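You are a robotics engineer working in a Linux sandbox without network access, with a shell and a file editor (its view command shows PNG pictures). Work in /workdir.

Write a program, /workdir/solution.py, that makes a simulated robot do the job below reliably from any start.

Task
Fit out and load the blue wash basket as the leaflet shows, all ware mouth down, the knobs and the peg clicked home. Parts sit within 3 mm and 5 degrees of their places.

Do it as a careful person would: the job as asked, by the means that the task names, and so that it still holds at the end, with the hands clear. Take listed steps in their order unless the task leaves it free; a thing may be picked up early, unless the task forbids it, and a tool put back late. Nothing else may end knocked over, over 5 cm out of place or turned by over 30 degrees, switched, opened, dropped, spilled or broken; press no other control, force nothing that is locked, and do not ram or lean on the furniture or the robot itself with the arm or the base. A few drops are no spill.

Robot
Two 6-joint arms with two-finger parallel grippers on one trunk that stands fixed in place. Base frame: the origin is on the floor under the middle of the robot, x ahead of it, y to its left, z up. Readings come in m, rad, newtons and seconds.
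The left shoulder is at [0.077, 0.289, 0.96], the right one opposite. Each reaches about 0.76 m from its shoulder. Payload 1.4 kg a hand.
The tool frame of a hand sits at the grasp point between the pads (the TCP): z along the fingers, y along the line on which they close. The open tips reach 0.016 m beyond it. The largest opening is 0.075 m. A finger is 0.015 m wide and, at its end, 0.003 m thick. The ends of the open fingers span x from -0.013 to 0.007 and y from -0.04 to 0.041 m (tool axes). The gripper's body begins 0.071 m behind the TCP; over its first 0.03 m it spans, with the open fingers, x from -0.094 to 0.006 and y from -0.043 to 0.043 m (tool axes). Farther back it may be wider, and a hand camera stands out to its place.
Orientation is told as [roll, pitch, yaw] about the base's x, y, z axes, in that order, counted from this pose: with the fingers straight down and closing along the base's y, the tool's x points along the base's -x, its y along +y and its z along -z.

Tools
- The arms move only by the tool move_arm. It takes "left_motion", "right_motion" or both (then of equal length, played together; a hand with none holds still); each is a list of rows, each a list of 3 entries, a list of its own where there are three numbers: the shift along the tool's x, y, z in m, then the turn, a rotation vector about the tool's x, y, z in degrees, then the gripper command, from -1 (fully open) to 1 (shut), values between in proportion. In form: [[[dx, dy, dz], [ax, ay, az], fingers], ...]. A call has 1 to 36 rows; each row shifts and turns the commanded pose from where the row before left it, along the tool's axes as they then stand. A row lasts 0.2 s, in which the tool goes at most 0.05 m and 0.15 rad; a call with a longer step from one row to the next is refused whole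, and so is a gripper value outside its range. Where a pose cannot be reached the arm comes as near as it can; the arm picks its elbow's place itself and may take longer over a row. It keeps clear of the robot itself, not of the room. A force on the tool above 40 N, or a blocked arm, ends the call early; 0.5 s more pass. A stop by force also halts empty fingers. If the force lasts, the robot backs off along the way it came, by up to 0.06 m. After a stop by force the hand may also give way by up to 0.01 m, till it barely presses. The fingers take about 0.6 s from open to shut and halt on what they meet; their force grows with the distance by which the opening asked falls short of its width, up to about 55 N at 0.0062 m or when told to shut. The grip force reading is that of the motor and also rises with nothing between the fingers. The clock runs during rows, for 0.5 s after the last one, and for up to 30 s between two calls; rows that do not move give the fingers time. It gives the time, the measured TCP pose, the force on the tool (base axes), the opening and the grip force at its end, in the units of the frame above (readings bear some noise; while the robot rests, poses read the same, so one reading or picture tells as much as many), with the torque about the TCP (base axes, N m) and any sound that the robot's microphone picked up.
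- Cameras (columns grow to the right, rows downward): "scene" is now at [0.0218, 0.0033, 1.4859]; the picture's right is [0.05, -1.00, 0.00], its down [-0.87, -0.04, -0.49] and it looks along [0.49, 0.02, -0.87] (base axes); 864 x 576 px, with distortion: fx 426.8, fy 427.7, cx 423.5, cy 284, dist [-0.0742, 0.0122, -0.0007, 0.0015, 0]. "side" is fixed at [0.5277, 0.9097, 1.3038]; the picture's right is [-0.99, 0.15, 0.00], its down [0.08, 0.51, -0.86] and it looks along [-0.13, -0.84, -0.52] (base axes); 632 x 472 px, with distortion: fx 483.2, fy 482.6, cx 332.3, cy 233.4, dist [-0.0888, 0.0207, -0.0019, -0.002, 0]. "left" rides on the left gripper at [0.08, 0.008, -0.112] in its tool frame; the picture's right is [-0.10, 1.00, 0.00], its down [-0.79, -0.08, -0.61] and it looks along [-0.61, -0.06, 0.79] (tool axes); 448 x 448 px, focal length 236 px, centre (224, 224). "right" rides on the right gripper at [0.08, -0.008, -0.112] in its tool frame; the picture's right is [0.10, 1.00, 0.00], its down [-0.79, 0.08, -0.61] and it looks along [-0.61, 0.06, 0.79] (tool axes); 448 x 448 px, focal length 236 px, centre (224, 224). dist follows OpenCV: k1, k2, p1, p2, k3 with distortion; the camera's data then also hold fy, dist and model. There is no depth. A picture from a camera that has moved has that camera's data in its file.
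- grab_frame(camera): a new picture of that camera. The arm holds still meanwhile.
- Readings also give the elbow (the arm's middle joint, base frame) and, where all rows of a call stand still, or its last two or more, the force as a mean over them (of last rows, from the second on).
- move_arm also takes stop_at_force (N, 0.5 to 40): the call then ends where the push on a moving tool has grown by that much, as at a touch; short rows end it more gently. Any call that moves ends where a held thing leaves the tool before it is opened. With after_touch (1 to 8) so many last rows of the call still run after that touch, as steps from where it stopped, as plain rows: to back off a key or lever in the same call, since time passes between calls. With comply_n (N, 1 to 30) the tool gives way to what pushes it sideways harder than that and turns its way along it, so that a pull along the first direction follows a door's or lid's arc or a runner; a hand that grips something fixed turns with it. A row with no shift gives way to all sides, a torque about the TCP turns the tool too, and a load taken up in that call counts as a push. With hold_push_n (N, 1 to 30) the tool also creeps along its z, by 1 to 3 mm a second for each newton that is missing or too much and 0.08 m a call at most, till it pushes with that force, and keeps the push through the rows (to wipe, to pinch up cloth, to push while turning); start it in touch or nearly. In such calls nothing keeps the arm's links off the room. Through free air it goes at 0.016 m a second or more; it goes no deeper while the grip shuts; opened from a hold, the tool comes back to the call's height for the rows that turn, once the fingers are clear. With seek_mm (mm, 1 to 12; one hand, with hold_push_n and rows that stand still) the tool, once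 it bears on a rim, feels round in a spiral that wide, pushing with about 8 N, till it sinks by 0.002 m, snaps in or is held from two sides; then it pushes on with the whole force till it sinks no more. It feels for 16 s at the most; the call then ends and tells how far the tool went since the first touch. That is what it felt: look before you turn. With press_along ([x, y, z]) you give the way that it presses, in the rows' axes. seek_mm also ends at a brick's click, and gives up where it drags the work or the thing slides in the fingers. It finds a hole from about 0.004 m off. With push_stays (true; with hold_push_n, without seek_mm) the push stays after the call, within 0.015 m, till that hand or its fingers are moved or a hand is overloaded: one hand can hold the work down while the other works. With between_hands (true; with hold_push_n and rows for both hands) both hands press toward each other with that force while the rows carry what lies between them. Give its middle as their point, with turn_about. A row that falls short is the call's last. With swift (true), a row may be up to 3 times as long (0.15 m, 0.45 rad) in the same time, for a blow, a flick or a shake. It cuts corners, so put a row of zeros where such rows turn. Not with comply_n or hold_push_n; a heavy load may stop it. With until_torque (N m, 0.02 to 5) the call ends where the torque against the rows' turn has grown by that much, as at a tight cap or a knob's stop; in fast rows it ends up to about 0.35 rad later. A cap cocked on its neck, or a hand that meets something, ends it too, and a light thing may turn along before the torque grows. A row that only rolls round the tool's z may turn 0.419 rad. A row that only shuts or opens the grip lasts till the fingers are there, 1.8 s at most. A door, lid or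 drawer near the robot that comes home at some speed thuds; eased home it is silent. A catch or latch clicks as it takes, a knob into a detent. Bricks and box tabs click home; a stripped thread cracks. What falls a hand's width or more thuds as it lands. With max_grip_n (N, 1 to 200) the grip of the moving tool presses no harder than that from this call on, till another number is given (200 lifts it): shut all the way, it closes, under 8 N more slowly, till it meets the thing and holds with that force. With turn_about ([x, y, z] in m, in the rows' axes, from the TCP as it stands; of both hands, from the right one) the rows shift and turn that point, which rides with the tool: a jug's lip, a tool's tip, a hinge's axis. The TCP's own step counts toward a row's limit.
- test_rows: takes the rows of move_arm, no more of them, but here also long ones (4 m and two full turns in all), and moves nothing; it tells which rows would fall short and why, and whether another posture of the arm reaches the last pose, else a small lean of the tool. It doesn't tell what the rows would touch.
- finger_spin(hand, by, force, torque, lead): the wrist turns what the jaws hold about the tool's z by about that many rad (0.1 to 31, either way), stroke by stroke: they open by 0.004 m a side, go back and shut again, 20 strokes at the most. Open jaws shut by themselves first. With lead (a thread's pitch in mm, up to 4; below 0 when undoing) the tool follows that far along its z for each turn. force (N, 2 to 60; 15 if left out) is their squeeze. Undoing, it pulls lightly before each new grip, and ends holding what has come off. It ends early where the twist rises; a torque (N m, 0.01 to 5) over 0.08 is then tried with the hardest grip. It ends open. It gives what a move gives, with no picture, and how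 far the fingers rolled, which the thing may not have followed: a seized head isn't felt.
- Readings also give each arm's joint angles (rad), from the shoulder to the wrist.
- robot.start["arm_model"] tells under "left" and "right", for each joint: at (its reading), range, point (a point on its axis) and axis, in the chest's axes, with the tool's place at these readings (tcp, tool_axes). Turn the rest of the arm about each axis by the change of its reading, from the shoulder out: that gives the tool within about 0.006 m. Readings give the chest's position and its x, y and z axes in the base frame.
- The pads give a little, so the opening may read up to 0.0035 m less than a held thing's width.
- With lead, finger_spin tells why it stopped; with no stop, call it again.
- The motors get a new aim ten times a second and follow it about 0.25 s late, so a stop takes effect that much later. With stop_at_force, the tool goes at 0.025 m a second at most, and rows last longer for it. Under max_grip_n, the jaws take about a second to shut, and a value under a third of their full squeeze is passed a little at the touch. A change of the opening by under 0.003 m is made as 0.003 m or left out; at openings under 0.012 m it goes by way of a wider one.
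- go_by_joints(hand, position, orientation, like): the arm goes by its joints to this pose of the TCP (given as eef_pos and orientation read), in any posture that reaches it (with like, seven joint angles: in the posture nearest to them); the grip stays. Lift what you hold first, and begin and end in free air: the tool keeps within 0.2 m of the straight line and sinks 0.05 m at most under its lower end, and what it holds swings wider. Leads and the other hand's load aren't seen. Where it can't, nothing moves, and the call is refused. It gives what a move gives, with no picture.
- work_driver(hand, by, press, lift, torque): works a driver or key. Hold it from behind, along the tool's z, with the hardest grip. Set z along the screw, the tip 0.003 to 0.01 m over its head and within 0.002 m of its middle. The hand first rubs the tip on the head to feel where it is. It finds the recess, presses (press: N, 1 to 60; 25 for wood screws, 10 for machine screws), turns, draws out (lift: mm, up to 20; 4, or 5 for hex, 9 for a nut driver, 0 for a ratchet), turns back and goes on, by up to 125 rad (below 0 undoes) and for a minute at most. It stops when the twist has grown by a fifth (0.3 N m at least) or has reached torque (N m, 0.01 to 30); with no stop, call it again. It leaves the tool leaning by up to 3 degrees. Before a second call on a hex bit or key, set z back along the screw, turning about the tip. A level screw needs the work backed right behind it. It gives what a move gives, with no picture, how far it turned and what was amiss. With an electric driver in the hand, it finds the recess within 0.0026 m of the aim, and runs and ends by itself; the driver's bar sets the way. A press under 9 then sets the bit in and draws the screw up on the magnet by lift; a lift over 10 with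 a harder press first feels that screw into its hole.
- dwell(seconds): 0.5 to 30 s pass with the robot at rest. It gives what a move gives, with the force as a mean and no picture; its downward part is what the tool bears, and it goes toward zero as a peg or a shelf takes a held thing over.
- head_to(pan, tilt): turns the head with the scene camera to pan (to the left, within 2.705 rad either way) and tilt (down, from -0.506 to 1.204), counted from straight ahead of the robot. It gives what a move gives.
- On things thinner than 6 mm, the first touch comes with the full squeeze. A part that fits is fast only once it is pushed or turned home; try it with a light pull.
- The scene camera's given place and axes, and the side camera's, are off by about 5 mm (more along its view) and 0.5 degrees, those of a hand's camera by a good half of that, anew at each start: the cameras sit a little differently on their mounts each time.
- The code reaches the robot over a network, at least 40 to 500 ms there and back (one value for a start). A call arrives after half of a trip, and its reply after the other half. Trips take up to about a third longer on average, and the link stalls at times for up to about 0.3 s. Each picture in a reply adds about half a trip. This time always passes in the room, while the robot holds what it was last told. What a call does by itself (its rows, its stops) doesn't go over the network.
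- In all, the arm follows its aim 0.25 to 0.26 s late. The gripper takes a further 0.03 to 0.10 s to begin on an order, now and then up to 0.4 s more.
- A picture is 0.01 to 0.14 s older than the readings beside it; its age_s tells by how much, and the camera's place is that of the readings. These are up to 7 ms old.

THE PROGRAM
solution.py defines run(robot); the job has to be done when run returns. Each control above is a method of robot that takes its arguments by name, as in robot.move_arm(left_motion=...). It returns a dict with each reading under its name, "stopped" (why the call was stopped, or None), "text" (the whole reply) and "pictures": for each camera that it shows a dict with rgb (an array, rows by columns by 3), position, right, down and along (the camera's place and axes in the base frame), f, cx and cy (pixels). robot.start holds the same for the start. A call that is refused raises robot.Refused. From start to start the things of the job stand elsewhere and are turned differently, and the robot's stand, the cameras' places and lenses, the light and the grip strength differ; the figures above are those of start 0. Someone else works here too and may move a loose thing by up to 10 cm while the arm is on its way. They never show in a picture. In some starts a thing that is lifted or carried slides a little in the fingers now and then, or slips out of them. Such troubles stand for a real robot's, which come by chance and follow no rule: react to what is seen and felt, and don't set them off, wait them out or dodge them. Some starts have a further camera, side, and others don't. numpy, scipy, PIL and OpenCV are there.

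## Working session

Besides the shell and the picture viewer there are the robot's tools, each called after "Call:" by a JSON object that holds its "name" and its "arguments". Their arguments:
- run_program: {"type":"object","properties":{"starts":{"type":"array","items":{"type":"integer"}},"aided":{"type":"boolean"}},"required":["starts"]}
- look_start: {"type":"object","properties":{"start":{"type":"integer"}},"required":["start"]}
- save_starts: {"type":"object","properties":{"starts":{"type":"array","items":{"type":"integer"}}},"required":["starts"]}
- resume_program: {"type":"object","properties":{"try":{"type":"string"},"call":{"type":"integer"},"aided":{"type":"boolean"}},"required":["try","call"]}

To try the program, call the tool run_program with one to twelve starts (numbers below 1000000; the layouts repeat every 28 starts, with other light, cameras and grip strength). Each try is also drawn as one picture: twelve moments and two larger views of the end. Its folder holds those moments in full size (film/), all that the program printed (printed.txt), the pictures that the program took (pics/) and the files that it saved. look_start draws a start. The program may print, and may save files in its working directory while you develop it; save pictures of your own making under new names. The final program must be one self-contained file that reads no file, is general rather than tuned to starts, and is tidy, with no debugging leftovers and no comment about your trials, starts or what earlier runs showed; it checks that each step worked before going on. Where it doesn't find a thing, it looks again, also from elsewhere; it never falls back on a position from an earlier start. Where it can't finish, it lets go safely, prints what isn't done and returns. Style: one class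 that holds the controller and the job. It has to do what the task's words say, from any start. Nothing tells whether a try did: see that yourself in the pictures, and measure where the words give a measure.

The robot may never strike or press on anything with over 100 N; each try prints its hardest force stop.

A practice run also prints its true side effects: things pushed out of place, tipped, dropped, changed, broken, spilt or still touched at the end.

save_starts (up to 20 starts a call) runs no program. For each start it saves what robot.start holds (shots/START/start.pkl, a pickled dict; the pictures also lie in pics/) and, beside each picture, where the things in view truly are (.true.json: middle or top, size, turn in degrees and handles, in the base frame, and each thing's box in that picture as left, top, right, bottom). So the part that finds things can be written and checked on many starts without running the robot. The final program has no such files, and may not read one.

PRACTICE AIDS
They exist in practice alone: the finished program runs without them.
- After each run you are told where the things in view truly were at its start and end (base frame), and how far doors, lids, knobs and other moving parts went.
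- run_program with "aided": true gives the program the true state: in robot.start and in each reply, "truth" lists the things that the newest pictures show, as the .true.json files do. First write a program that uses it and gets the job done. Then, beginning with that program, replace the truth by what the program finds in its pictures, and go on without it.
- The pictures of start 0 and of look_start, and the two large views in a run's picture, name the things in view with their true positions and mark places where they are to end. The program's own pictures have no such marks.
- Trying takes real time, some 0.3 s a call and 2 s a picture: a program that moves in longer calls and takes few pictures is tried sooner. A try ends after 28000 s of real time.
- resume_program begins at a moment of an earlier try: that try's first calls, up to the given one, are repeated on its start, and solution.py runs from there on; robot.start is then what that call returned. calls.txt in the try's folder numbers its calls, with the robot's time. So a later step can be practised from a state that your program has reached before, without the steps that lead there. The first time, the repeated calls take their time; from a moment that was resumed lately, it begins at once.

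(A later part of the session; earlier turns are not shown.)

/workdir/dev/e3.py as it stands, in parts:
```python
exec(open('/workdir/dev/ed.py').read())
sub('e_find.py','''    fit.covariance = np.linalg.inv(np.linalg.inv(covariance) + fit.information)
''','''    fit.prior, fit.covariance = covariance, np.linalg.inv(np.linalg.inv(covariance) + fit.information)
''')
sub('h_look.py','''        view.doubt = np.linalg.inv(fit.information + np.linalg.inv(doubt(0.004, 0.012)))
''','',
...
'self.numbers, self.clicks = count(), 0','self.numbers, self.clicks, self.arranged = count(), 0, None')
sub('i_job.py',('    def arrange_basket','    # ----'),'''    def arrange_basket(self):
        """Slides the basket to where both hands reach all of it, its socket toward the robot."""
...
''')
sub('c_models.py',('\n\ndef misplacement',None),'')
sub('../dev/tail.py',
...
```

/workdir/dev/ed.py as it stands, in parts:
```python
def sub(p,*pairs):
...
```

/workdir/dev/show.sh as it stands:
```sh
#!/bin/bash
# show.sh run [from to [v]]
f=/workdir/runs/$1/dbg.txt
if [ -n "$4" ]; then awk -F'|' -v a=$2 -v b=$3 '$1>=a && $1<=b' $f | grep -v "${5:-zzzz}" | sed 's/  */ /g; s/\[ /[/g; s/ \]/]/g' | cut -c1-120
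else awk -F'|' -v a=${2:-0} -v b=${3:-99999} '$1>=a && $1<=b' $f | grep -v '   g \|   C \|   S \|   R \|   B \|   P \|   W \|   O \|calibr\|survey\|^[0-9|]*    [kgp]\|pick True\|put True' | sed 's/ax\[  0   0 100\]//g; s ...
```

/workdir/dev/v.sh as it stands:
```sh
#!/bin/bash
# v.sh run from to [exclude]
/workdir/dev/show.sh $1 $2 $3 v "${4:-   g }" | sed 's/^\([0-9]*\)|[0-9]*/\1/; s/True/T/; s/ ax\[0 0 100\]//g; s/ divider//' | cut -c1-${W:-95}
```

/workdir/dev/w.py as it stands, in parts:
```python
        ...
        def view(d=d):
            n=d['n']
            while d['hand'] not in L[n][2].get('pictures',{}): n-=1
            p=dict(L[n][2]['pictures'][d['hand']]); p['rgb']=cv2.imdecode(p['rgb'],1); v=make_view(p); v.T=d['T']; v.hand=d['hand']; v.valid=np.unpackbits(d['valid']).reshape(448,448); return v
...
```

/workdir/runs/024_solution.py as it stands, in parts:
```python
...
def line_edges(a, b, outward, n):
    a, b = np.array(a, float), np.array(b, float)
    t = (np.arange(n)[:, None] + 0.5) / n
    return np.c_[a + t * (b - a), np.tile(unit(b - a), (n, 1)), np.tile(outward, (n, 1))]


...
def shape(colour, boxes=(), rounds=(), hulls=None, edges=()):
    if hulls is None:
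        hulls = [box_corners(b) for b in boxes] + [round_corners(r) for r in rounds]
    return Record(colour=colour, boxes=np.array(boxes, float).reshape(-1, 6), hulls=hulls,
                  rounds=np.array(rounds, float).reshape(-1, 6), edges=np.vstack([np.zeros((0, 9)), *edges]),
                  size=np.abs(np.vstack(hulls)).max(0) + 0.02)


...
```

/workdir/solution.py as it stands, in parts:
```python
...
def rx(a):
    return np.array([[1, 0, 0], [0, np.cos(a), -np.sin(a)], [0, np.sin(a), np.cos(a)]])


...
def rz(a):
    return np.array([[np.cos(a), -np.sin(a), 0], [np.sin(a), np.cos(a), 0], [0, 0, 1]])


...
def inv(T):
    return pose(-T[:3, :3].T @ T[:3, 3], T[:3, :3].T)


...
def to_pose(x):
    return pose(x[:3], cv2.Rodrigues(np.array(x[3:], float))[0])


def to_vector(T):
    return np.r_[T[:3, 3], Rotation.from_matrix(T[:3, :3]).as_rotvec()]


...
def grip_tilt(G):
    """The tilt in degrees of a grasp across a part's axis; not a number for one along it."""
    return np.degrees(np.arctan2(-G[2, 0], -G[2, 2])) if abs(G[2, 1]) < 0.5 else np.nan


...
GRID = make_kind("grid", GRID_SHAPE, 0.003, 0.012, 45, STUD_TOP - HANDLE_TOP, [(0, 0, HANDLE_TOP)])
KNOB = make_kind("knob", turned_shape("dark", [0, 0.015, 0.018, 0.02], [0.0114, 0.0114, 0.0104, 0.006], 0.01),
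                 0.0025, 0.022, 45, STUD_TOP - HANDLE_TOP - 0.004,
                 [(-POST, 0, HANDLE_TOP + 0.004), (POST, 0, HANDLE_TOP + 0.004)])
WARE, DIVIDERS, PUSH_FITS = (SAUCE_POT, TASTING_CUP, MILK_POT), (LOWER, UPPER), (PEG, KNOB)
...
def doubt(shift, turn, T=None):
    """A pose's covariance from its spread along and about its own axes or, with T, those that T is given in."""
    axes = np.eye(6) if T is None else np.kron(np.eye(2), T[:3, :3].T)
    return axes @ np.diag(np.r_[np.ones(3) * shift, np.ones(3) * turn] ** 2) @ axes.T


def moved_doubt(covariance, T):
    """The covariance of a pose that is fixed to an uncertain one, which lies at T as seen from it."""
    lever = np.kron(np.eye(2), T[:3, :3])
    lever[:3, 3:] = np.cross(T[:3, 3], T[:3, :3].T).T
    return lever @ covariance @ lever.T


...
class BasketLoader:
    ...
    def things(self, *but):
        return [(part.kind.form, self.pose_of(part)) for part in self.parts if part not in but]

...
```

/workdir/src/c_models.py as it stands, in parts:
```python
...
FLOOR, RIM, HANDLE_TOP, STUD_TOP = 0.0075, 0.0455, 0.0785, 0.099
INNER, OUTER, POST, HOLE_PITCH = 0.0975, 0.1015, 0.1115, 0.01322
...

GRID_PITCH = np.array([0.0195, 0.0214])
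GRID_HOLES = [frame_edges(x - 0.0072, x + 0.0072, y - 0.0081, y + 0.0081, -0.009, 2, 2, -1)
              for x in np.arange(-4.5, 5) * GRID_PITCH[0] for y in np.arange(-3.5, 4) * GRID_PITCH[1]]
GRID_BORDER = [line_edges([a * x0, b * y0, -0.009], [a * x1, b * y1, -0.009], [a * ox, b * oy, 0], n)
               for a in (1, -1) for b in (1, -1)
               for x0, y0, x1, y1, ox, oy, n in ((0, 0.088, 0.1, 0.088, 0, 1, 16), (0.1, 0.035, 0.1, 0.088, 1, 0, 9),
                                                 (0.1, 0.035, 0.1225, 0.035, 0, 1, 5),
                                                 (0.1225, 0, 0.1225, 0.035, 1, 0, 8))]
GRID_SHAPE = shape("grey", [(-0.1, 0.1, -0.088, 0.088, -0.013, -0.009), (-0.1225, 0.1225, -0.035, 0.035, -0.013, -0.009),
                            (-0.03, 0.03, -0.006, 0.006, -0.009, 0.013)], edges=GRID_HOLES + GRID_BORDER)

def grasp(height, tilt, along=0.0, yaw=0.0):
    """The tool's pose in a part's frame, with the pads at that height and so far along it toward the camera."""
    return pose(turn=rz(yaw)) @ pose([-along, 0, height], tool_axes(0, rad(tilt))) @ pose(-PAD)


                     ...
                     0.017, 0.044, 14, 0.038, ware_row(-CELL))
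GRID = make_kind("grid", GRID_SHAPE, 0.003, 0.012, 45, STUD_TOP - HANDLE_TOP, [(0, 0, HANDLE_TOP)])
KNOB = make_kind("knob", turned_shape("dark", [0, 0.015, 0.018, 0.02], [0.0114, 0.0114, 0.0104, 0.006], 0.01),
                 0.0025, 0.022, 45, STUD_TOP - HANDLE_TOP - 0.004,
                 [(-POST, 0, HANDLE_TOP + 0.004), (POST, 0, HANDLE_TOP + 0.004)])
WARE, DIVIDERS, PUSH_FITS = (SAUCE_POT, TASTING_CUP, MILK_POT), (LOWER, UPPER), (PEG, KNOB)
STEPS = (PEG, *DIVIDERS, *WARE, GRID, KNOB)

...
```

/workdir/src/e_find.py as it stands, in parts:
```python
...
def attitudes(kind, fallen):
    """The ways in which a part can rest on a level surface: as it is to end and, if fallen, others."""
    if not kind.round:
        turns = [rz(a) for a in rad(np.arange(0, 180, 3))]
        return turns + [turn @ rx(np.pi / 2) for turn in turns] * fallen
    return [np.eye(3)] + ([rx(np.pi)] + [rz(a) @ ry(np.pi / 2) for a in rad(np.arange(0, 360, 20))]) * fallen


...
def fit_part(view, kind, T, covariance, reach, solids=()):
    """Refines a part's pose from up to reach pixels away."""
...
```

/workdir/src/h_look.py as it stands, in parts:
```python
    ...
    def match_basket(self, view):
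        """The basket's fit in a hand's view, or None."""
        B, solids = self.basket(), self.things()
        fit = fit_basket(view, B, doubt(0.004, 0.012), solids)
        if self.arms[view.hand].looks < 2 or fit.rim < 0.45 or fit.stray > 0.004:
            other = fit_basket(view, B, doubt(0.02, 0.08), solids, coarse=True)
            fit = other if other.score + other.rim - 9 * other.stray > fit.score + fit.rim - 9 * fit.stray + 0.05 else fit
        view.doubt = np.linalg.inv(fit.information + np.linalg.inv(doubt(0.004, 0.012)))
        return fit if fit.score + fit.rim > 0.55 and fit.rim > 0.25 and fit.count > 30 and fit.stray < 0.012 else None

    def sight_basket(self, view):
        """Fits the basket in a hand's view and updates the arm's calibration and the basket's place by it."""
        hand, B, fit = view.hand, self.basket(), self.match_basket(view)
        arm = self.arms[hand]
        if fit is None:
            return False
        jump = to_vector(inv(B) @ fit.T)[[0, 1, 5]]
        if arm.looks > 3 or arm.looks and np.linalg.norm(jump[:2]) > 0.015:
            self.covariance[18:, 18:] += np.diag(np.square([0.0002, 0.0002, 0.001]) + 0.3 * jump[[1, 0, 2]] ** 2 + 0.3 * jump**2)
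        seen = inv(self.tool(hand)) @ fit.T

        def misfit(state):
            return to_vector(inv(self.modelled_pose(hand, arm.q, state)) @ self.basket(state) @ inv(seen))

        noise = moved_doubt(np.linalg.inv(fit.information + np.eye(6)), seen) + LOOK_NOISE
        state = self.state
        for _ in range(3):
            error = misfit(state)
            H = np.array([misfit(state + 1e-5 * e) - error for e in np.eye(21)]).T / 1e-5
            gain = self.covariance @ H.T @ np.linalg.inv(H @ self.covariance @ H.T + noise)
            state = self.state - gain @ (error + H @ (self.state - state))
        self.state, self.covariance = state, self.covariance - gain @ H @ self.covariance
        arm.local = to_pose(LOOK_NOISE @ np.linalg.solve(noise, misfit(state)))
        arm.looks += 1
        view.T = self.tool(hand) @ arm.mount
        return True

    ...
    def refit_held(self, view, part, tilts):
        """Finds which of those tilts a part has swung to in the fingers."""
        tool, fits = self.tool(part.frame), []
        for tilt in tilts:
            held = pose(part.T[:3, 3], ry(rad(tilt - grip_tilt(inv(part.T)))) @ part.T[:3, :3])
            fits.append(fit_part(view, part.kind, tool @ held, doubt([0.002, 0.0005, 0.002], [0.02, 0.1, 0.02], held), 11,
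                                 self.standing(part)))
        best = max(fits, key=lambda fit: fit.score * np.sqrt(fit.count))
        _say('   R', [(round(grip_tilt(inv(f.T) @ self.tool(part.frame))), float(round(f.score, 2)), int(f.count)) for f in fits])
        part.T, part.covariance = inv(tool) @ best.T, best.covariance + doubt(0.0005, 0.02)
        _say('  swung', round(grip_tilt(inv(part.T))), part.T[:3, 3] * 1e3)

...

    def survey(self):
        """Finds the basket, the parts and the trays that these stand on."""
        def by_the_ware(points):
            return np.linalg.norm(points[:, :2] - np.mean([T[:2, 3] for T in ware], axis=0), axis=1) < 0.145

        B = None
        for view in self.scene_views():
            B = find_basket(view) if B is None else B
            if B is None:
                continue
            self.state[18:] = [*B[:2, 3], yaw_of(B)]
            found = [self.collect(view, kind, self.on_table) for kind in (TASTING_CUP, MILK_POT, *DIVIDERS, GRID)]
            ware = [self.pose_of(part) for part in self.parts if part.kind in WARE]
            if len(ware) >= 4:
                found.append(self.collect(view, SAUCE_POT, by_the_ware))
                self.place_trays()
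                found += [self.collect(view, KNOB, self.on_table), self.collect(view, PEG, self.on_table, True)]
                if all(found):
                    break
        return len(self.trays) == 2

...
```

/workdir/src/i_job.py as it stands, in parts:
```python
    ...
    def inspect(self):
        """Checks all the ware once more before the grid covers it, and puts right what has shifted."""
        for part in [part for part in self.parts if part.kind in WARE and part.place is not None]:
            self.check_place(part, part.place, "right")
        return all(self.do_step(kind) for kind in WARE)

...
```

```bash
cd /workdir && cat dev/pv.py; W=120 dev/v.sh 024_start112 202 212; W=120 dev/v.sh 024_start124 180 190; ls runs/024_start112/pics | tail -30 | head -40 | tr '\n' ' '
```

```text
# pv.py RUN cols scale N[:x,y,w,h] ... raw pictures by call number (hand pictures turned upright)
import sys,pickle,cv2,numpy as np
run,cols,sc=sys.argv[1],int(sys.argv[2]),float(sys.argv[3]); ims=[]; logs={}
for n in sys.argv[4:]:
    n,*crop=n.split(':'); run,n=n.split('/') if '/' in n else (run,n); n=int(n)
    if run not in logs: logs[run]=pickle.load(open(f'/workdir/runs/{run}/log.pkl','rb'))
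    L=logs[run]; off=0
    while not L[n-off][2].get('pictures'): off+=1
    c,p=list(L[n-off][2]['pictures'].items())[0]; im=cv2.imdecode(p['rgb'],1)[...,::-1]
    if c!='scene': im=im[::-1,::-1]
    if crop: x,y,w,h=map(int,crop[0].split(',')); im=im[y:y+h,x:x+w]
    im=(255*(im/255.)**0.75).astype(np.uint8)
    im=cv2.resize(np.ascontiguousarray(im),None,fx=sc,fy=sc,interpolation=cv2.INTER_CUBIC if sc>1 else cv2.INTER_AREA); cv2.putText(im,str(n-off)+c[0],(3,14),0,.5,(0,255,255),1); ims.append(im)
H=max(i.shape[0] for i in ims); W=max(i.shape[1] for i in ims); ims=[cv2.copyMakeBorder(i,0,H-i.shape[0],0,W-i.shape[1],0) for i in ims]
while len(ims)%cols: ims.append(ims[0]*0)
cv2.imwrite('/workdir/v/a.png',np.vstack([np.hstack(ims[i:i+cols]) for i in range(0,len(ims),cols)]))
202 B l T 0.76 0.60 n186 [-1.8 -1.1 -0.5][-0. -0.1 -0.]
202 P l grid basket T 0.92 n685 s0.2 [0.1 0. 0.2][0. 0. -0.]
202 CHECK grid T [0.5 0.4 3.3] TRUE [0.4 1. 1.5]
202 STEP grid T
207 P r sauce table T 0.89 n61 s0.1 [-2.8 0.3 -0.][-0. 0. 0.]
207 P r sauce table T 0.81 n105 s0.1 [0.2 0.3 0.2][-0. 0. 0.2]
207 examine knob T [328 -135 756] ax[0 -1 -100] 
211 P r tasti table T 0.94 n67 s0.3 [2.5 1.4 -0.1][-0. 0. 0.1]
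211 P r sauce table T 0.94 n46 s0.1 [-1.7 -1.9 0.2][-0. 0. -0.3]
211 P r knob table T 0.90 n87 s0.2 [-1. -1.6 -0.1][0.2 0. 1.2]
211 P r tasti table T 0.80 n104 s0.4 [0.7 0.6 -0.9][-0. -0. 0.4]
211 P r sauce table T 0.85 n32 s-0.1 [-0. 0.1 0.][-0. -0. 0.]
211 P r knob table T 0.86 n18 s-0.1 [0.9 0.3 0.][0. -0.1 -0.1]
211 examine knob T [335 -236 758] 
211 PLAN knob [335 -236 758] right tilt 25 w22 cost 6 -> place [402 125 832] t2
180 B l T 0.70 0.61 n179 [-1.7 0.3 0.1][0. 0. 0.]
180 P l grid basket T 0.94 n672 s0.2 [-0. 0.1 0.5][0. -0. 0.]
180 CHECK grid T [0.7 0.2 2.6] TRUE [0.8 0. 1.5]
180 STEP grid T
185 P r sauce table T 0.91 n33 s-0.2 [-1.4 -0.6 -0.1][-0. 0. 0.1]
185 P r sauce table T 0.65 n74 s-0.0 [0.4 0.7 -0.1][-0. -0. 0.1]
185 examine knob T [367 -85 748] ax[-5 6 -100] 
189 P r tasti table T 0.98 n51 s0.3 [1.6 0.3 0.1][-0. 0. 0.]
189 P r knob table T 0.89 n69 s-0.3 [-0.4 -1.3 -0.5][-1.4 -0.2 -2.4]
189 P r tasti table T 0.89 n91 s0.7 [0.5 0.8 -0.2][-0. -0. 0.]
189 P r knob table T 0.94 n55 s-0.0 [1.1 1.2 0.][-0. -0.1 -1.1]
189 examine knob T [367 -138 752] ax[-99 -13 5] 
189 PLAN knob [367 -138 752] ax[-99 -13 5] left tilt 64 w22 cost 13 -> stage [372 253 750] t5
228_right.json 228_right.png 234_left.json 234_left.png 236_left.json 236_left.png 240_right.json 240_right.png 242_right.json 242_right.png 244_right.json 244_right.png 247_right.json 247_right.png 250_right.json 250_right.png 255_right.json 255_right.png 258_right.json 258_right.png 261_left.json 261_left.png 264_right.json 264_right.png 265_left.json 265_left.png 279_right.json 279_right.png 280_left.json 280_left.png 
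```

```bash
cd /workdir && python3 dev/pv.py 024_start112 4 2 205:164,130,120,120 207:164,130,120,120 209:164,130,120,120 211:164,130,120,120 024_start124/183:164,130,120,120 024_start124/185:164,130,120,120 024_start124/187:164,130,120,120 024_start124/189:164,130,120,120
```

```text
(no output)
```

View /workdir/v/a.png

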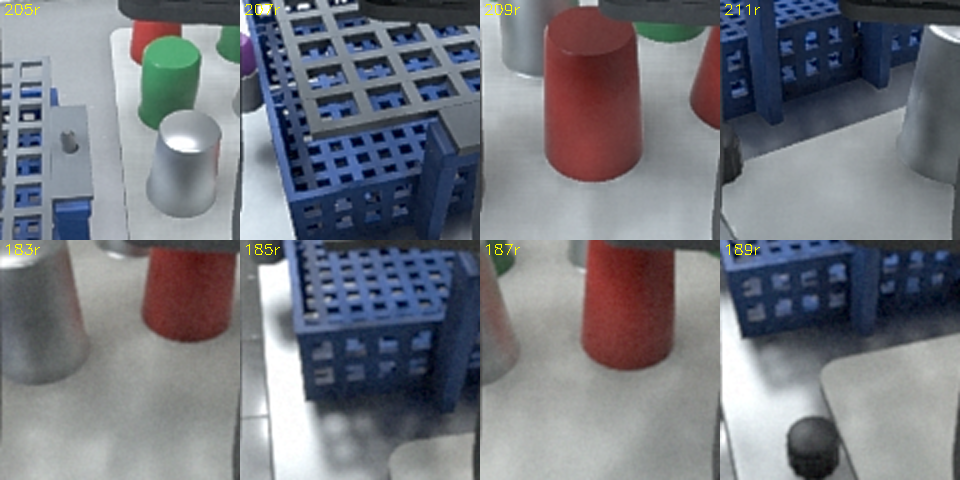

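```bash
cd /workdir && C=194,255,60,60; python3 dev/pv.py 024_start112 4 4 205:$C 207:$C 209:$C 211:$C 024_start124/183:$C 024_start124/185:$C 024_start124/187:$C 024_start124/189:$C 024_start119/153:$C 155:$C 157:$C 159:$C
```

```text
(no output)
```

View /workdir/v/a.png

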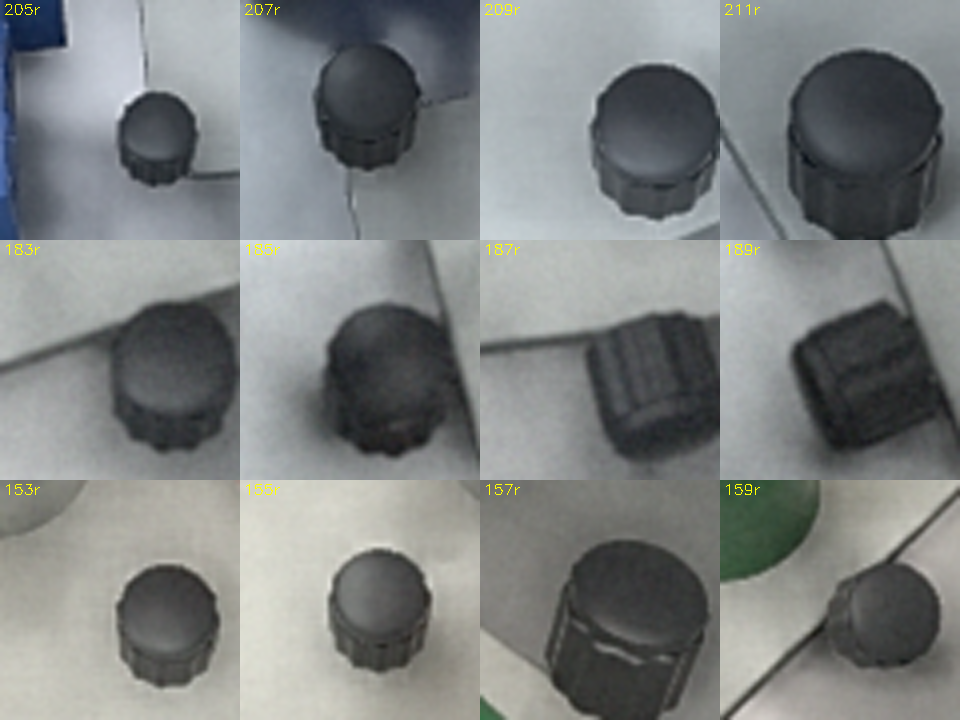

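```bash
cd /workdir && C=184,245,80,80; python3 dev/pv.py 024_start121 4 3 176:$C 178:$C 266:164,200,120,120 268:164,200,120,120 270:164,180,120,120 272:164,180,120,120 275:164,180,120,120 278:164,180,120,120; W=110 dev/v.sh 024_start121 178 226 zzz | grep -v "sauce\|tasti\|milk"
```

```text
178 P r knob table T 0.94 n27 s-0.2 [-1.9 -0.1 -0.][-0. -0. 0.]
178 P r knob table T 0.97 n57 s0.0 [1.4 0.3 -0.][-0. -0. 0.]
178 examine knob T [349 -215 751] ax[-97 21 -7] 
178 PLAN knob [404 -177 758] right tilt 25 w22 cost 7 -> place [438 118 832] t2
181 P r knob table T 0.95 n68 s0.0 [1.1 0.4 0.3][0. -0. 0.]
182 g T [0.2 -0.5 0.1][-0.1 0.1 -0.1] z50.8 [-1. -0.1 0.9]
183 g T [-0.7 0.7 -0.3][0.3 0.3 -0.1] z28.4 [0.4 -0.2 0.2]
184 pick T open 22.3 F 42
185 g T [-0.5 -0.3 -0.8][-0.1 0.1 -0.] z76.2 [0. 0.3 -1.3]
186 P r knob right T 0.95 n42 s0.0 [0. -0.2 -0.5][0.4 -0.7 0.]
188 P r knob right T 0.91 n40 s0.0 [0.1 -0. -0.1][0.8 -0. 0.]
188 B r False 0.56 0.63 n10 [0. -0. -0.][0. 0. 0.]
191 W l T 0.21 0.36 n80
191 P l knob right T 0.88 n13 s0.1 [0.4 1.7 -2.][0. -0. -0.]
191 O T [[1.0, 1.8, 32.6]]
192 g T [0.9 -0.1 2.5][0.4 -0.3 -0.] z133.4 [-1.6 -0.2 -0.2]
193 P r knob right T 0.95 n40 s0.1 [0. 0.1 0.1][0.6 -0.1 0.]
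193 B r False 0.75 0.75 n13 [0. -0. 0.][0. -0. 0.]
194 W l False 0.20 0.33 n80
194 O False [[0.4, 0.4, 30.8]]
194 put False
195 g T [0. 0.4 -1.6][-0.2 0.1 0.] z181.4 [0.1 0.1 -0.2]
196 P r knob right T 0.96 n41 s0.0 [0.1 0. -0.][0.4 -0.1 0.1]
198 P r knob right T 0.96 n42 s0.1 [0. -0. -0.][0.3 -0.3 0.]
198 O T [[-0.6, -1.8, 22.0]]
199 g T [-0.6 0.1 -1.9][-0.2 0.4 0.1] z33.4 [0.3 -0.3 -0.3]
203 C T 4 [-0.4 0.3 1.7] yaw 0.1 [-1. -0.4 3.7]
203 put T
205 g T [0.8 0.2 -1.2][0. -0.1 0.] z73.8 [0.5 0.7 -1.3]
205 set_aside T
210 P r knob table T 0.77 n37 s0.1 [-0.1 -0.8 0.2][-0.9 -0.2 -0.3]
210 P r knob table T 0.88 n42 s-0.1 [-0.4 0.9 0.2][2.6 0.2 -0.1]
210 examine knob T [404 -177 758] 
210 PLAN knob [404 -177 758] right tilt 25 w22 cost 10 -> place [438 118 832] t3
213 P r knob table T 0.96 n68 s0.0 [0. 0.2 -0.1][0. -0. 0.1]
214 g T [-1.2 -0.6 -2.][-0. 0.4 -0.1] z48.3 [0.6 -0.2 1.1]
215 g T [2.5 0.5 0.9][0. -0.3 -0.1] z51.2 [0.6 -0.5 -1.2]
216 g T [-0.9 0. 0.2][0.1 -0.1 0.1] z50.5 [0.8 0.3 -1.1]
217 g T [-1.7 -0.4 -1.1][-0.1 0.3 0.3] z27.2 [0.1 0.1 0.4]
218 pick T open 22.3 F 43
219 g T [0. -0.3 -0.3][-0.1 -0. -0.] z76.7 [0.5 -0.5 0.5]
220 P r knob right T 0.95 n41 s-0.0 [0.2 -0.2 -0.1][0.2 -0.5 -0.]
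221 STOP stopped in row 10 (right hand): the held thing left the tool; the commanded pose is now the measured 
221 SOUND heard: thud
221 put False
222 g T [0.5 0.3 -0.1][0.1 -0.2 0.] z200.5 [-0.5 0.1 -0.1]
224 put False
224 set_aside T
225 g sync left T [0. 0. 0.][0. 0. 0.]
```

View /workdir/v/a.png

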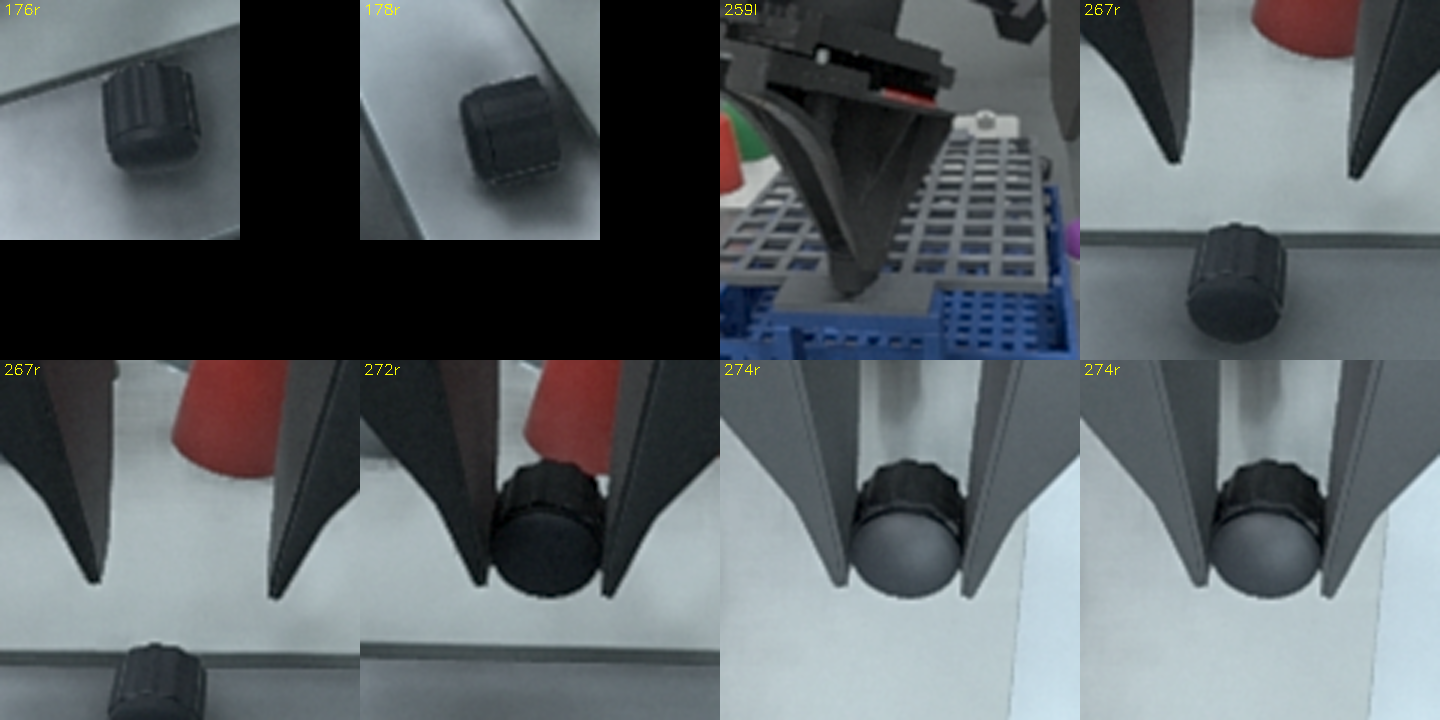

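```bash
cd /workdir && for a in "112 84 100" "121 82 101" "124 68 97" "119 62 80"; do set -- $a; echo == $1; W=170 dev/v.sh 024_start$1 $2 $3 zzz | grep "S \|R \|swung\|g T\|g F\| P " | sed 's/\]\[[^]]*\] z/] z/'; done
```

```text
== 112
86 g T [-2.6 -0.1 -2.] z38.5 [0.1 -0.1 1.1]
87 g T [-0.7 -0.2 1.1] z41.6 [0.5 0.3 -1.9]
89 S [0.2 0.9 -2.5] [-0.7 0.7 0.] [1.5, -0.6, -0.1] 4.5
90 g T [1.4 0.9 1.7] z74.6 [-0.1 0.8 -1.3]
92 R [(91, 0.83, 48), (89, 0.81, 45), (74, 0.64, 37), (36, 0.97, 50), (36, 0.97, 52), (35, 0.98, 52), (35, 0.98, 52)
92 swung 35 [-1.1 0.1 11.2]
92 P r peg right T 0.98 n52 s0.0 [0.2 -0.1 -0.][-0.1 -0.1 -0.]
94 g T [-0.5 0.5 -0.8] z45.7 [-0.9 0.7 -0.8]
96 S [0.6 1.5 -0.6] [-0.5 0.9 0.] [1.5, -1.1, -0.7] 4.8
97 g T [0.6 0.5 0.8] z78.2 [0.4 1.2 -0.1]
99 R [(23, 0.92, 49), (23, 0.93, 50), (22, 0.94, 50), (22, 0.93, 50), (21, 0.94, 48), (-2, 0.86, 40), (-5, 0.83, 39)
99 swung 22 [-1. -0. 10.6]
99 P r peg right T 0.95 n53 s-0.2 [-0.4 0.4 0.5][-0.1 -0.1 0.]
== 121
84 g T [-3.7 0.1 -3.] z38.8 [0.2 -0.2 0.5]
85 g T [-0.4 -0. 0.2] z42.0 [0. -0.3 -0.2]
87 S [-3.2 0.7 -3.4] [-1. 0. 0.] [1.6, 0.3, -0.7] 4.8
88 S [-0.1 0.5 -0.5] [-1. 0. 0.] [1.1, 0.3, 1.7] 5.0
89 g T [0.4 -1.5 1.7] z75.9 [0.2 -0.3 -2.2]
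91 R [(101, 0.84, 50), (79, 0.51, 30), (68, 0.33, 20), (30, 0.82, 45), (30, 0.85, 48), (29, 0.83, 45), (29, 0.83, 45
91 swung 101 [-2.1 -0.6 13.1]
91 P r peg right T 0.85 n53 s0.0 [-0.4 0. -0.][-0.4 0.9 0.5]
95 g T [-1.5 -0.5 2.7] z36.2 [-1.8 0.9 4.]
97 S [-0.4 -0.3 0.] [-0.5 0.9 0.] [-0.2, -1.1, -0.2] 4.9
98 g T [-0.1 0.2 0.1] z71.9 [0.3 -0.7 -1.2]
100 R [(107, 0.86, 56), (107, 0.86, 56), (106, 0.86, 56), (86, 0.59, 35), (81, 0.53, 32), (69, 0.29, 17), (54, 0.31,
100 swung 22 [-1.9 -0.2 12.9]
100 P r peg right T 0.98 n54 s-0.2 [-0. -0.1 -0.][0.1 -0.4 0.2]
== 124
68 P r peg right T 0.97 n54 s0.1 [-0.2 0.2 -0.9][0.3 -0.4 -0.]
70 g T [-2.4 -0.4 -1.8] z39.1 [-0.1 0.5 1.2]
71 g T [-0.8 -0.9 -1.] z39.9 [-1.1 0.5 0.]
73 S [-0.9 0.3 -1.4] [-1. 0. 0.] [1.6, -0.7, 0.4] 5.2
74 g T [1.3 -0.4 1.6] z74.4 [-0.1 0.1 -1.6]
76 R [(75, 0.9, 50), (75, 0.9, 48), (72, 0.88, 49), (49, 0.71, 40), (49, 0.74, 42), (47, 0.75, 39), (41, 0.68, 36), 
76 swung 75 [-1.7 0.2 11.2]
76 P r peg right T 0.91 n49 s0.1 [0.2 -0.1 -0.1][0.5 -0.2 -0.2]
80 g T [-1.2 -1.3 0.2] z39.1 [0.4 0.4 0.1]
82 S [-5.2 2.6 -5.4] [-1. 0. 0.] [1.7, -0.1, 0.4] 4.0
83 S [-4.3 2.3 -5.] [-1. 0. 0.] [0.1, 1.1, 3.8] 4.4
84 S [-4.2 2.3 -5.2] [-1. 0. 0.] [1.1, -1.3, 4.0] 4.5
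86 g T [0.8 -1.7 1.5] z72.5 [-0.6 0.4 -0.5]
88 R [(72, 0.68, 38), (67, 0.71, 39), (62, 0.92, 50), (58, 0.9, 50), (56, 0.91, 50), (41, 0.64, 35), (38, 0.63, 36),
88 swung 62 [-1.7 0. 11.2]
88 P r peg right T 0.89 n49 s-0.1 [-1. -0.1 0.3][0.3 -2.4 -0.1]
90 g T [0.4 -1.8 -1.2] z39.3 [1.1 -0.7 0.8]
92 S [-1.3 -2.7 -1.1] [-0.5 -0.9 0.] [2.3, 1.0, -0.2] 4.0
93 S [0.2 0.1 -0.2] [-0.5 -0.9 0.] [-0.7, 0.9, 1.3] 4.0
94 g T [0.5 -1.5 -0.5] z72.2 [-0.5 0.5 -0.6]
96 R [(73, 0.44, 23), (51, 0.33, 19), (40, 0.46, 25), (31, 0.58, 29), (22, 0.9, 46), (22, 0.91, 47), (21, 0.9, 47), 
96 swung 22 [-1.4 -0.2 9.8]
96 P r peg right T 0.70 n47 s-0.4 [-0.1 -0.2 0.1][-0. -0.4 -0.]
== 119
62 g T [1. 0.5 -0.2] z70.2 [0.5 -0.2 -0.4]
63 P r peg right T 0.93 n57 s0.2 [-0.2 -0.2 0.][-0.4 0.6 0.1]
65 g T [-0.7 -0. -0.7] z41.1 [1. -1.3 1.2]
67 S [-3. -2.9 -3.3] [-0.7 -0.7 0.] [1.1, 1.6, -0.5] 5.0
68 S [-1.2 -1.3 -1.1] [-0.7 -0.7 0.] [1.6, 1.5, 1.3] 5.3
69 S [0.1 0.1 0.5] [-0.7 -0.7 0.] [0.4, 2.2, 1.8] 5.4
70 g T [0.8 -0.2 1.8] z75.7 [0.6 0.4 -0.9]
72 R [(96, 0.86, 51), (78, 0.63, 36), (74, 0.57, 33), (33, 0.92, 51), (33, 0.92, 51), (32, 0.91, 51), (32, 0.9, 51),
72 swung 33 [-1.5 0. 12.3]
72 P r peg right T 0.91 n51 s0.3 [0.4 0.4 -0.1][0.4 -0.3 0.]
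74 g T [-0.2 0.7 -0.8] z47.2 [0.8 0.6 -0.1]
76 S [1.1 -2.2 -1.] [-0.5 -0.9 0.] [1.7, 1.5, -0.6] 5.5
77 g T [0. -0.8 1.1] z79.6 [-0.2 -0.7 -0.5]
79 R [(21, 0.97, 51), (20, 0.97, 53), (20, 0.97, 54), (20, 0.97, 55), (13, 0.77, 41), (-3, 0.8, 40)]
79 swung 20 [-1.7 -0. 12.2]
79 P r peg right T 0.97 n54 s0.0 [-0. -0.1 0.1][-0.1 0.2 0.]
```

```bash
cd /workdir && for d in runs/0*_start*; do n=$(grep -c "left the tool" $d/dbg.txt 2>/dev/null); p=$(grep -c "pick True" $d/dbg.txt 2>/dev/null); [ -n "$p" ] && [ "$p" != 0 ] && echo -n "$(basename $d):$n/$p "; done; echo; grep -h -B3 "left the tool" runs/0*/dbg.txt | grep -v "   g \|SOUND" | cut -c1-100 | head -30; cat runs/024_start121/calls.txt | head -5
```

```text
013_start29:0/11 013_start30:0/2 013_start31:0/1 013_start32:0/2 013_start36:0/4 013_start37:0/2 014_start57:1/11 014_start58:0/5 014_start59:1/38 014_start60:0/9 014_start64:0/17 014_start65:0/2 016_start104:0/2 016_start105:0/3 016_start84:0/4 016_start86:0/2 016_start87:0/2 016_start88:0/2 016_start89:0/2 016_start91:0/4 016_start93:0/2 016_start96:0/1 016_start97:0/2 016_start99:0/1 017_start105:0/2 017_start86:0/1 017_start91:1/3 018_start105:0/1 018_start84:0/1 018_start89:0/1 019_start105:0/1 019_start84:0/1 019_start89:0/1 023_start105:0/22 023_start84:0/13 023_start93:0/12 024_start112:0/4 024_start119:0/4 024_start121:1/8 024_start124:0/4 
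387|922    P l sauce left True 0.85 n89 s0.6 [-1.4 -1.2  0.5][-5.5  1.3  0.3]
387|922  pick True open 42.2 F 15
388|925   STOP stopped in row 5 (left hand): the held thing left the tool; the commanded pose is now
--
1012|1863    P l tasti left True 0.65 n67 s0.9 [-2.3  1.2 -0.4][-0.7  1.7 -0.7]
1012|1863  pick True open 40.4 F 9
1013|1867   STOP stopped in row 9 (left hand): the held thing left the tool; the commanded pose is n
--
51|133  pick True open 19.8 F 36
53|135    P r peg right True 0.94 n49 s-0.0 [ 0.   0.1 -0.5][-0.2 -0.2 -0.4]
54|140   STOP stopped in row 16 (right hand): the held thing left the tool; the commanded pose is no
--
218|460  pick True open 22.3 F 43
220|462    P r knob right True 0.95 n41 s-0.0 [ 0.2 -0.2 -0.1][ 0.2 -0.5 -0. ]
221|465   STOP stopped in row 10 (right hand): the held thing left the tool; the commanded pose is n
1 0.8 s go_by_joints
2 5.5 s move_arm
3 6.3 s go_by_joints
4 9.4 s move_arm
5 10.6 s head_to
```

```bash
cd /workdir && cp -r src dev/src_c7 && cat dev/ed.py && python3 - <<'E'
import sys; sys.path.insert(0,'dev')
from ed import sub
sub('c_models.py',
 "GRID_PITCH = np.array([0.0195, 0.0214])", "GRID_PITCH, GRID_FACE, GRID_SEAT = np.array([0.0195, 0.0214]), -0.008, 0.08",
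 "y + 0.0081, -0.009, 2, 2, -1)", "y + 0.0081, GRID_FACE, 2, 2, -1)",
 "line_edges([a * x0, b * y0, -0.009], [a * x1, b * y1, -0.009]", "line_edges([a * x0, b * y0, GRID_FACE], [a * x1, b * y1, GRID_FACE]",
 ("GRID_SHAPE = shape(", "\n\n\ndef grasp("), '''GRID_SHAPE = shape("grey", [(-0.1, 0.1, -0.088, 0.088, -0.013, GRID_FACE), (-0.1225, 0.1225, -0.035, 0.035, -0.013, GRID_FACE),
                            (-0.03, 0.03, -0.006, 0.006, GRID_FACE, 0.013)], edges=GRID_HOLES + GRID_BORDER)''',
 "45, STUD_TOP - HANDLE_TOP, [(0, 0, HANDLE_TOP)])", "45, STUD_TOP - GRID_SEAT, [(0, 0, GRID_SEAT)])",
 ("0.0025, 0.022, 45, STUD_TOP", "\nWARE, DIVIDERS"), "0.0025, 0.022, 45, STUD_TOP - GRID_SEAT - 0.005, [(x, 0, GRID_SEAT + 0.005) for x in (-POST, POST)])")
E
grep -n "GRID_SHAPE = " -A3 src/c_models.py; grep -n "^KNOB" -A3 src/c_models.py
```

```text
def sub(p,*pairs):
    p='/workdir/src/'+p; s=open(p).read()
    for a,b in zip(pairs[::2],pairs[1::2]):
        if isinstance(a,tuple):
            i=s.index(a[0]); k=s.index(a[1],i) if a[1] else len(s); s=s[:i]+b+s[k:]
        else:
            assert a in s,(p,a); s=s.replace(a,b)
    open(p,'w').write(s)
120:GRID_SHAPE = shape("grey", [(-0.1, 0.1, -0.088, 0.088, -0.013, GRID_FACE), (-0.1225, 0.1225, -0.035, 0.035, -0.013, GRID_FACE),
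121-                            (-0.03, 0.03, -0.006, 0.006, GRID_FACE, 0.013)], edges=GRID_HOLES + GRID_BORDER)
122-
123-
180:KNOB = make_kind("knob", turned_shape("dark", [0, 0.015, 0.018, 0.02], [0.0114, 0.0114, 0.0104, 0.006], 0.01),
181-                 0.0025, 0.022, 45, STUD_TOP - GRID_SEAT - 0.005, [(x, 0, GRID_SEAT + 0.005) for x in (-POST, POST)])
182-WARE, DIVIDERS, PUSH_FITS = (SAUCE_POT, TASTING_CUP, MILK_POT), (LOWER, UPPER), (PEG, KNOB)
183-STEPS = (PEG, *DIVIDERS, *WARE, GRID, KNOB)
```

```bash
cd /workdir && python3 - <<'E'
import sys; sys.path.insert(0,'dev')
from ed import sub
sub('h_look.py',
 ("        view.doubt = np.linalg.inv(fit.information + np.linalg.inv(doubt(0.004, 0.012)))", "    def sight_basket"),
'''        if not (fit.score + fit.rim > 0.55 and fit.rim > 0.25 and fit.count > 30 and fit.stray < 0.012):
            fit = Record(T=B, information=np.zeros((6, 6)))
        for grid in self.placed(GRID):
            lid = fit_part(view, GRID, fit.T @ grid.T, doubt(0.004, 0.012), 11, self.things(grid))
            if lid.score > 0.6 and lid.count > 60:
                information = np.linalg.inv(moved_doubt(lid.covariance + doubt(0.0004, 0.002), grid.T))
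                step = np.linalg.solve(fit.information + information, information @ to_vector(inv(fit.T @ grid.T @ inv(lid.T) @ fit.T) @ fit.T))
                fit = Record(T=fit.T @ to_pose(step), information=fit.information + information)
        view.doubt = np.linalg.inv(fit.information + np.linalg.inv(doubt(0.004, 0.012)))
        return fit if fit.information.any() else None

''',
 "to_vector(inv(fit.T @ grid.T @ inv(lid.T) @ fit.T) @ fit.T))", "to_vector(inv(fit.T) @ lid.T @ inv(grid.T)))",
 "        best = max(fits, key=lambda fit: fit.score * np.sqrt(fit.count))",
 "        best = max(fits, key=lambda fit: fit.score * np.sqrt(fit.count) * (grip_tilt(inv(fit.T) @ tool) < tilts[0] + 4))",
 "    def survey(self):", '''    def placed(self, *kinds):
        return [part for part in self.parts if part.kind in kinds and part.place is not None]

    def survey(self):''')
sub('i_job.py', "for part in [part for part in self.parts if part.kind in WARE and part.place is not None]:", "for part in self.placed(*WARE):")
sub('e_find.py', "    return [np.eye(3)] + ([rx(np.pi)] + [rz(a)", "    return [np.eye(3)] + ([rx(np.pi)] * (kind is not KNOB) + [rz(a)")
E
CAP=1500 ./dev.sh all && cp solution.py runs/025_solution.py
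```

```text
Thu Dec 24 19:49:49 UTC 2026
```

Call:
{"name": "run_program", "arguments": {"starts": [140,143,146,150], "aided": true}}

```text
start 140: the program ran to its end; ended at 1582 s after 865 calls; force stops 0; side effects: none; picture: runs/025_start140/film.png
truly, at the start (base frame, m): wash basket middle [0.5, 0.052, 0.789], turned -29.0 degrees; lower divider middle [0.355, 0.38, 0.767], turned -94.0 degrees; upper divider middle [0.423, 0.375, 0.767], turned -94.0 degrees; lower divider middle [0.389, 0.378, 0.767], turned -94.0 degrees; upper divider middle [0.457, 0.373, 0.767], turned -94.0 degrees; sauce pot middle [0.518, -0.26, 0.779], turned -90.0 degrees; sauce pot middle [0.435, -0.177, 0.779], turned -90.0 degrees; sauce pot middle [0.601, -0.343, 0.779], turned -90.0 degrees; tasting cup middle [0.435, -0.343, 0.781], turned -90.0 degrees; tasting cup middle [0.601, -0.177, 0.781], turned -90.0 degrees; tasting cup middle [0.435, -0.26, 0.781], turned -90.0 degrees; milk pot middle [0.518, -0.343, 0.779], turned -90.0 degrees; milk pot middle [0.518, -0.177, 0.779], turned -90.0 degrees; milk pot middle [0.601, -0.26, 0.779], turned -90.0 degrees; hold-down grid middle [0.57, 0.366, 0.761], turned -94.0 degrees; lock knob middle [0.333, -0.136, 0.758], turned 167.0 degrees
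truly, at the end (base frame, m): wash basket middle [0.386, 0.016, 0.789], turned -88.0 degrees; lower divider middle [0.429, 0.017, 0.767], turned 92.0 degrees; upper divider middle [0.395, 0.049, 0.767], turned -178.0 degrees; lower divider middle [0.363, 0.015, 0.767], turned 92.0 degrees; upper divider middle [0.397, -0.017, 0.767], turned -178.0 degrees; sauce pot middle [0.46, 0.083, 0.779], turned -50.0 degrees; sauce pot middle [0.459, 0.016, 0.779], turned -66.0 degrees; sauce pot middle [0.463, -0.047, 0.779], turned -50.0 degrees; tasting cup middle [0.396, 0.082, 0.781], turned -4.0 degrees; tasting cup middle [0.398, -0.049, 0.781], turned -154.0 degrees; tasting cup middle [0.395, 0.015, 0.781], turned -49.0 degrees; milk pot middle [0.33, 0.079, 0.779], turned -24.0 degrees; milk pot middle [0.333, 0.014, 0.779], turned -50.0 degrees; milk pot middle [0.334, -0.051, 0.779], turned -31.0 degrees; hold-down grid middle [0.397, 0.015, 0.833], turned -88.0 degrees; lock knob middle [0.393, 0.127, 0.835], turned -121.0 degrees
cpu 206 calls 865

start 143: the program ran to its end; ended at 1626 s after 936 calls; force stops 0; side effects: none; picture: runs/025_start143/film.png
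truly, at the start (base frame, m): wash basket middle [0.504, 0.067, 0.789], turned 4.0 degrees; lower divider middle [0.45, 0.345, 0.767], turned -90.0 degrees; upper divider middle [0.518, 0.345, 0.767], turned -90.0 degrees; lower divider middle [0.484, 0.345, 0.767], turned -90.0 degrees; upper divider middle [0.552, 0.345, 0.767], turned -90.0 degrees; sauce pot middle [0.623, -0.247, 0.779], turned -90.0 degrees; sauce pot middle [0.54, -0.165, 0.779], turned -90.0 degrees; sauce pot middle [0.706, -0.33, 0.779], turned -90.0 degrees; tasting cup middle [0.54, -0.331, 0.781], turned -90.0 degrees; tasting cup middle [0.706, -0.164, 0.781], turned -90.0 degrees; tasting cup middle [0.54, -0.248, 0.781], turned -90.0 degrees; milk pot middle [0.623, -0.33, 0.779], turned -90.0 degrees; milk pot middle [0.623, -0.164, 0.779], turned -90.0 degrees; milk pot middle [0.706, -0.247, 0.779], turned -90.0 degrees; hold-down grid middle [0.683, 0.424, 0.761], turned -77.0 degrees; lock knob middle [0.453, -0.137, 0.758], turned -14.0 degrees
truly, at the end (base frame, m): wash basket middle [0.488, 0.025, 0.789], turned -88.0 degrees; lower divider middle [0.466, 0.024, 0.767], turned 92.0 degrees; upper divider middle [0.498, 0.059, 0.767], turned -178.0 degrees; lower divider middle [0.532, 0.027, 0.767], turned 92.0 degrees; upper divider middle [0.5, -0.007, 0.767], turned -178.0 degrees; sauce pot middle [0.565, 0.029, 0.779], turned -60.0 degrees; sauce pot middle [0.562, 0.092, 0.779], turned -60.0 degrees; sauce pot middle [0.567, -0.036, 0.779], turned -46.0 degrees; tasting cup middle [0.5, 0.026, 0.781], turned -47.0 degrees; tasting cup middle [0.502, -0.04, 0.781], turned -149.0 degrees; tasting cup middle [0.495, 0.092, 0.781], turned -47.0 degrees; milk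 pot middle [0.431, 0.089, 0.779], turned -38.0 degrees; milk pot middle [0.432, 0.023, 0.779], turned -47.0 degrees; milk pot middle [0.435, -0.044, 0.779], turned -46.0 degrees; hold-down grid middle [0.499, 0.027, 0.833], turned -88.0 degrees; lock knob middle [0.494, 0.137, 0.835], turned 7.0 degrees
cpu 172 calls 936

start 146: the program ran to its end; ended at 1591 s after 938 calls; force stops 0; side effects: none; picture: runs/025_start146/film.png
truly, at the start (base frame, m): wash basket middle [0.508, 0.126, 0.789], turned -78.0 degrees; lower divider middle [0.413, 0.427, 0.767], turned -88.0 degrees; upper divider middle [0.481, 0.43, 0.767], turned -88.0 degrees; lower divider middle [0.447, 0.429, 0.767], turned -88.0 degrees; upper divider middle [0.515, 0.431, 0.767], turned -88.0 degrees; sauce pot middle [0.568, -0.16, 0.779], turned -90.0 degrees; sauce pot middle [0.485, -0.077, 0.779], turned -90.0 degrees; sauce pot middle [0.651, -0.243, 0.779], turned -90.0 degrees; tasting cup middle [0.485, -0.243, 0.781], turned -90.0 degrees; tasting cup middle [0.651, -0.077, 0.781], turned -90.0 degrees; tasting cup middle [0.485, -0.16, 0.781], turned -90.0 degrees; milk pot middle [0.568, -0.243, 0.779], turned -90.0 degrees; milk pot middle [0.568, -0.077, 0.779], turned -90.0 degrees; milk pot middle [0.651, -0.16, 0.779], turned -90.0 degrees; hold-down grid middle [0.628, 0.435, 0.761], turned -88.0 degrees; lock knob middle [0.393, -0.053, 0.758], turned 31.0 degrees
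truly, at the end (base frame, m): wash basket middle [0.44, 0.104, 0.789], turned -87.0 degrees; lower divider middle [0.483, 0.106, 0.767], turned 93.0 degrees; upper divider middle [0.449, 0.137, 0.767], turned -177.0 degrees; lower divider middle [0.418, 0.103, 0.767], turned 93.0 degrees; upper divider middle [0.452, 0.072, 0.767], turned -177.0 degrees; sauce pot middle [0.515, 0.107, 0.779], turned -67.0 degrees; sauce pot middle [0.512, 0.174, 0.779], turned -88.0 degrees; sauce pot middle [0.519, 0.043, 0.779], turned -49.0 degrees; tasting cup middle [0.447, 0.169, 0.781], turned -48.0 degrees; tasting cup middle [0.454, 0.039, 0.781], turned -156.0 degrees; tasting cup middle [0.45, 0.105, 0.781], turned -59.0 degrees; milk pot middle [0.383, 0.165, 0.779], turned -47.0 degrees; milk pot middle [0.385, 0.101, 0.779], turned 132.0 degrees; milk pot middle [0.39, 0.037, 0.779], turned -44.0 degrees; hold-down grid middle [0.451, 0.105, 0.833], turned -87.0 degrees; lock knob middle [0.446, 0.216, 0.835], turned 114.0 degrees
Not done: 1 x peg
cpu 175 calls 938

start 150: the program ran to its end; ended at 1377 s after 755 calls; force stops 0; side effects: none; picture: runs/025_start150/film.png
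truly, at the start (base frame, m): wash basket middle [0.371, 0.125, 0.789], turned -6.0 degrees; lower divider middle [0.309, 0.473, 0.767], turned -95.0 degrees; upper divider middle [0.376, 0.467, 0.767], turned -95.0 degrees; lower divider middle [0.343, 0.47, 0.767], turned -95.0 degrees; upper divider middle [0.41, 0.465, 0.767], turned -95.0 degrees; sauce pot middle [0.468, -0.16, 0.779], turned -90.0 degrees; sauce pot middle [0.385, -0.077, 0.779], turned -90.0 degrees; sauce pot middle [0.551, -0.243, 0.779], turned -90.0 degrees; tasting cup middle [0.385, -0.243, 0.781], turned -90.0 degrees; tasting cup middle [0.551, -0.077, 0.781], turned -90.0 degrees; tasting cup middle [0.385, -0.16, 0.781], turned -90.0 degrees; milk pot middle [0.468, -0.243, 0.779], turned -90.0 degrees; milk pot middle [0.468, -0.077, 0.779], turned -90.0 degrees; milk pot middle [0.551, -0.16, 0.779], turned -90.0 degrees; hold-down grid middle [0.57, 0.519, 0.761], turned -101.0 degrees; lock knob middle [0.279, -0.075, 0.758], turned -17.0 degrees
truly, at the end (base frame, m): wash basket middle [0.386, 0.105, 0.789], turned -88.0 degrees; lower divider middle [0.429, 0.107, 0.767], turned 92.0 degrees; upper divider middle [0.395, 0.138, 0.767], turned -178.0 degrees; lower divider middle [0.363, 0.104, 0.767], turned 92.0 degrees; upper divider middle [0.397, 0.073, 0.767], turned -178.0 degrees; sauce pot middle [0.461, 0.108, 0.779], turned -58.0 degrees; sauce pot middle [0.458, 0.173, 0.779], turned -80.0 degrees; sauce pot middle [0.465, 0.044, 0.779], turned -50.0 degrees; tasting cup middle [0.397, 0.105, 0.781], turned -48.0 degrees; tasting cup middle [0.398, 0.041, 0.781], turned -125.0 degrees; tasting cup middle [0.395, 0.17, 0.781], turned -60.0 degrees; milk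 pot middle [0.333, 0.105, 0.779], turned -104.0 degrees; milk pot middle [0.329, 0.167, 0.779], turned -66.0 degrees; milk pot middle [0.333, 0.037, 0.779], turned -56.0 degrees; hold-down grid middle [0.397, 0.105, 0.833], turned -88.0 degrees; lock knob middle [0.392, 0.217, 0.836], turned 23.0 degrees
Not done: 1 x peg
cpu 176 calls 755
```

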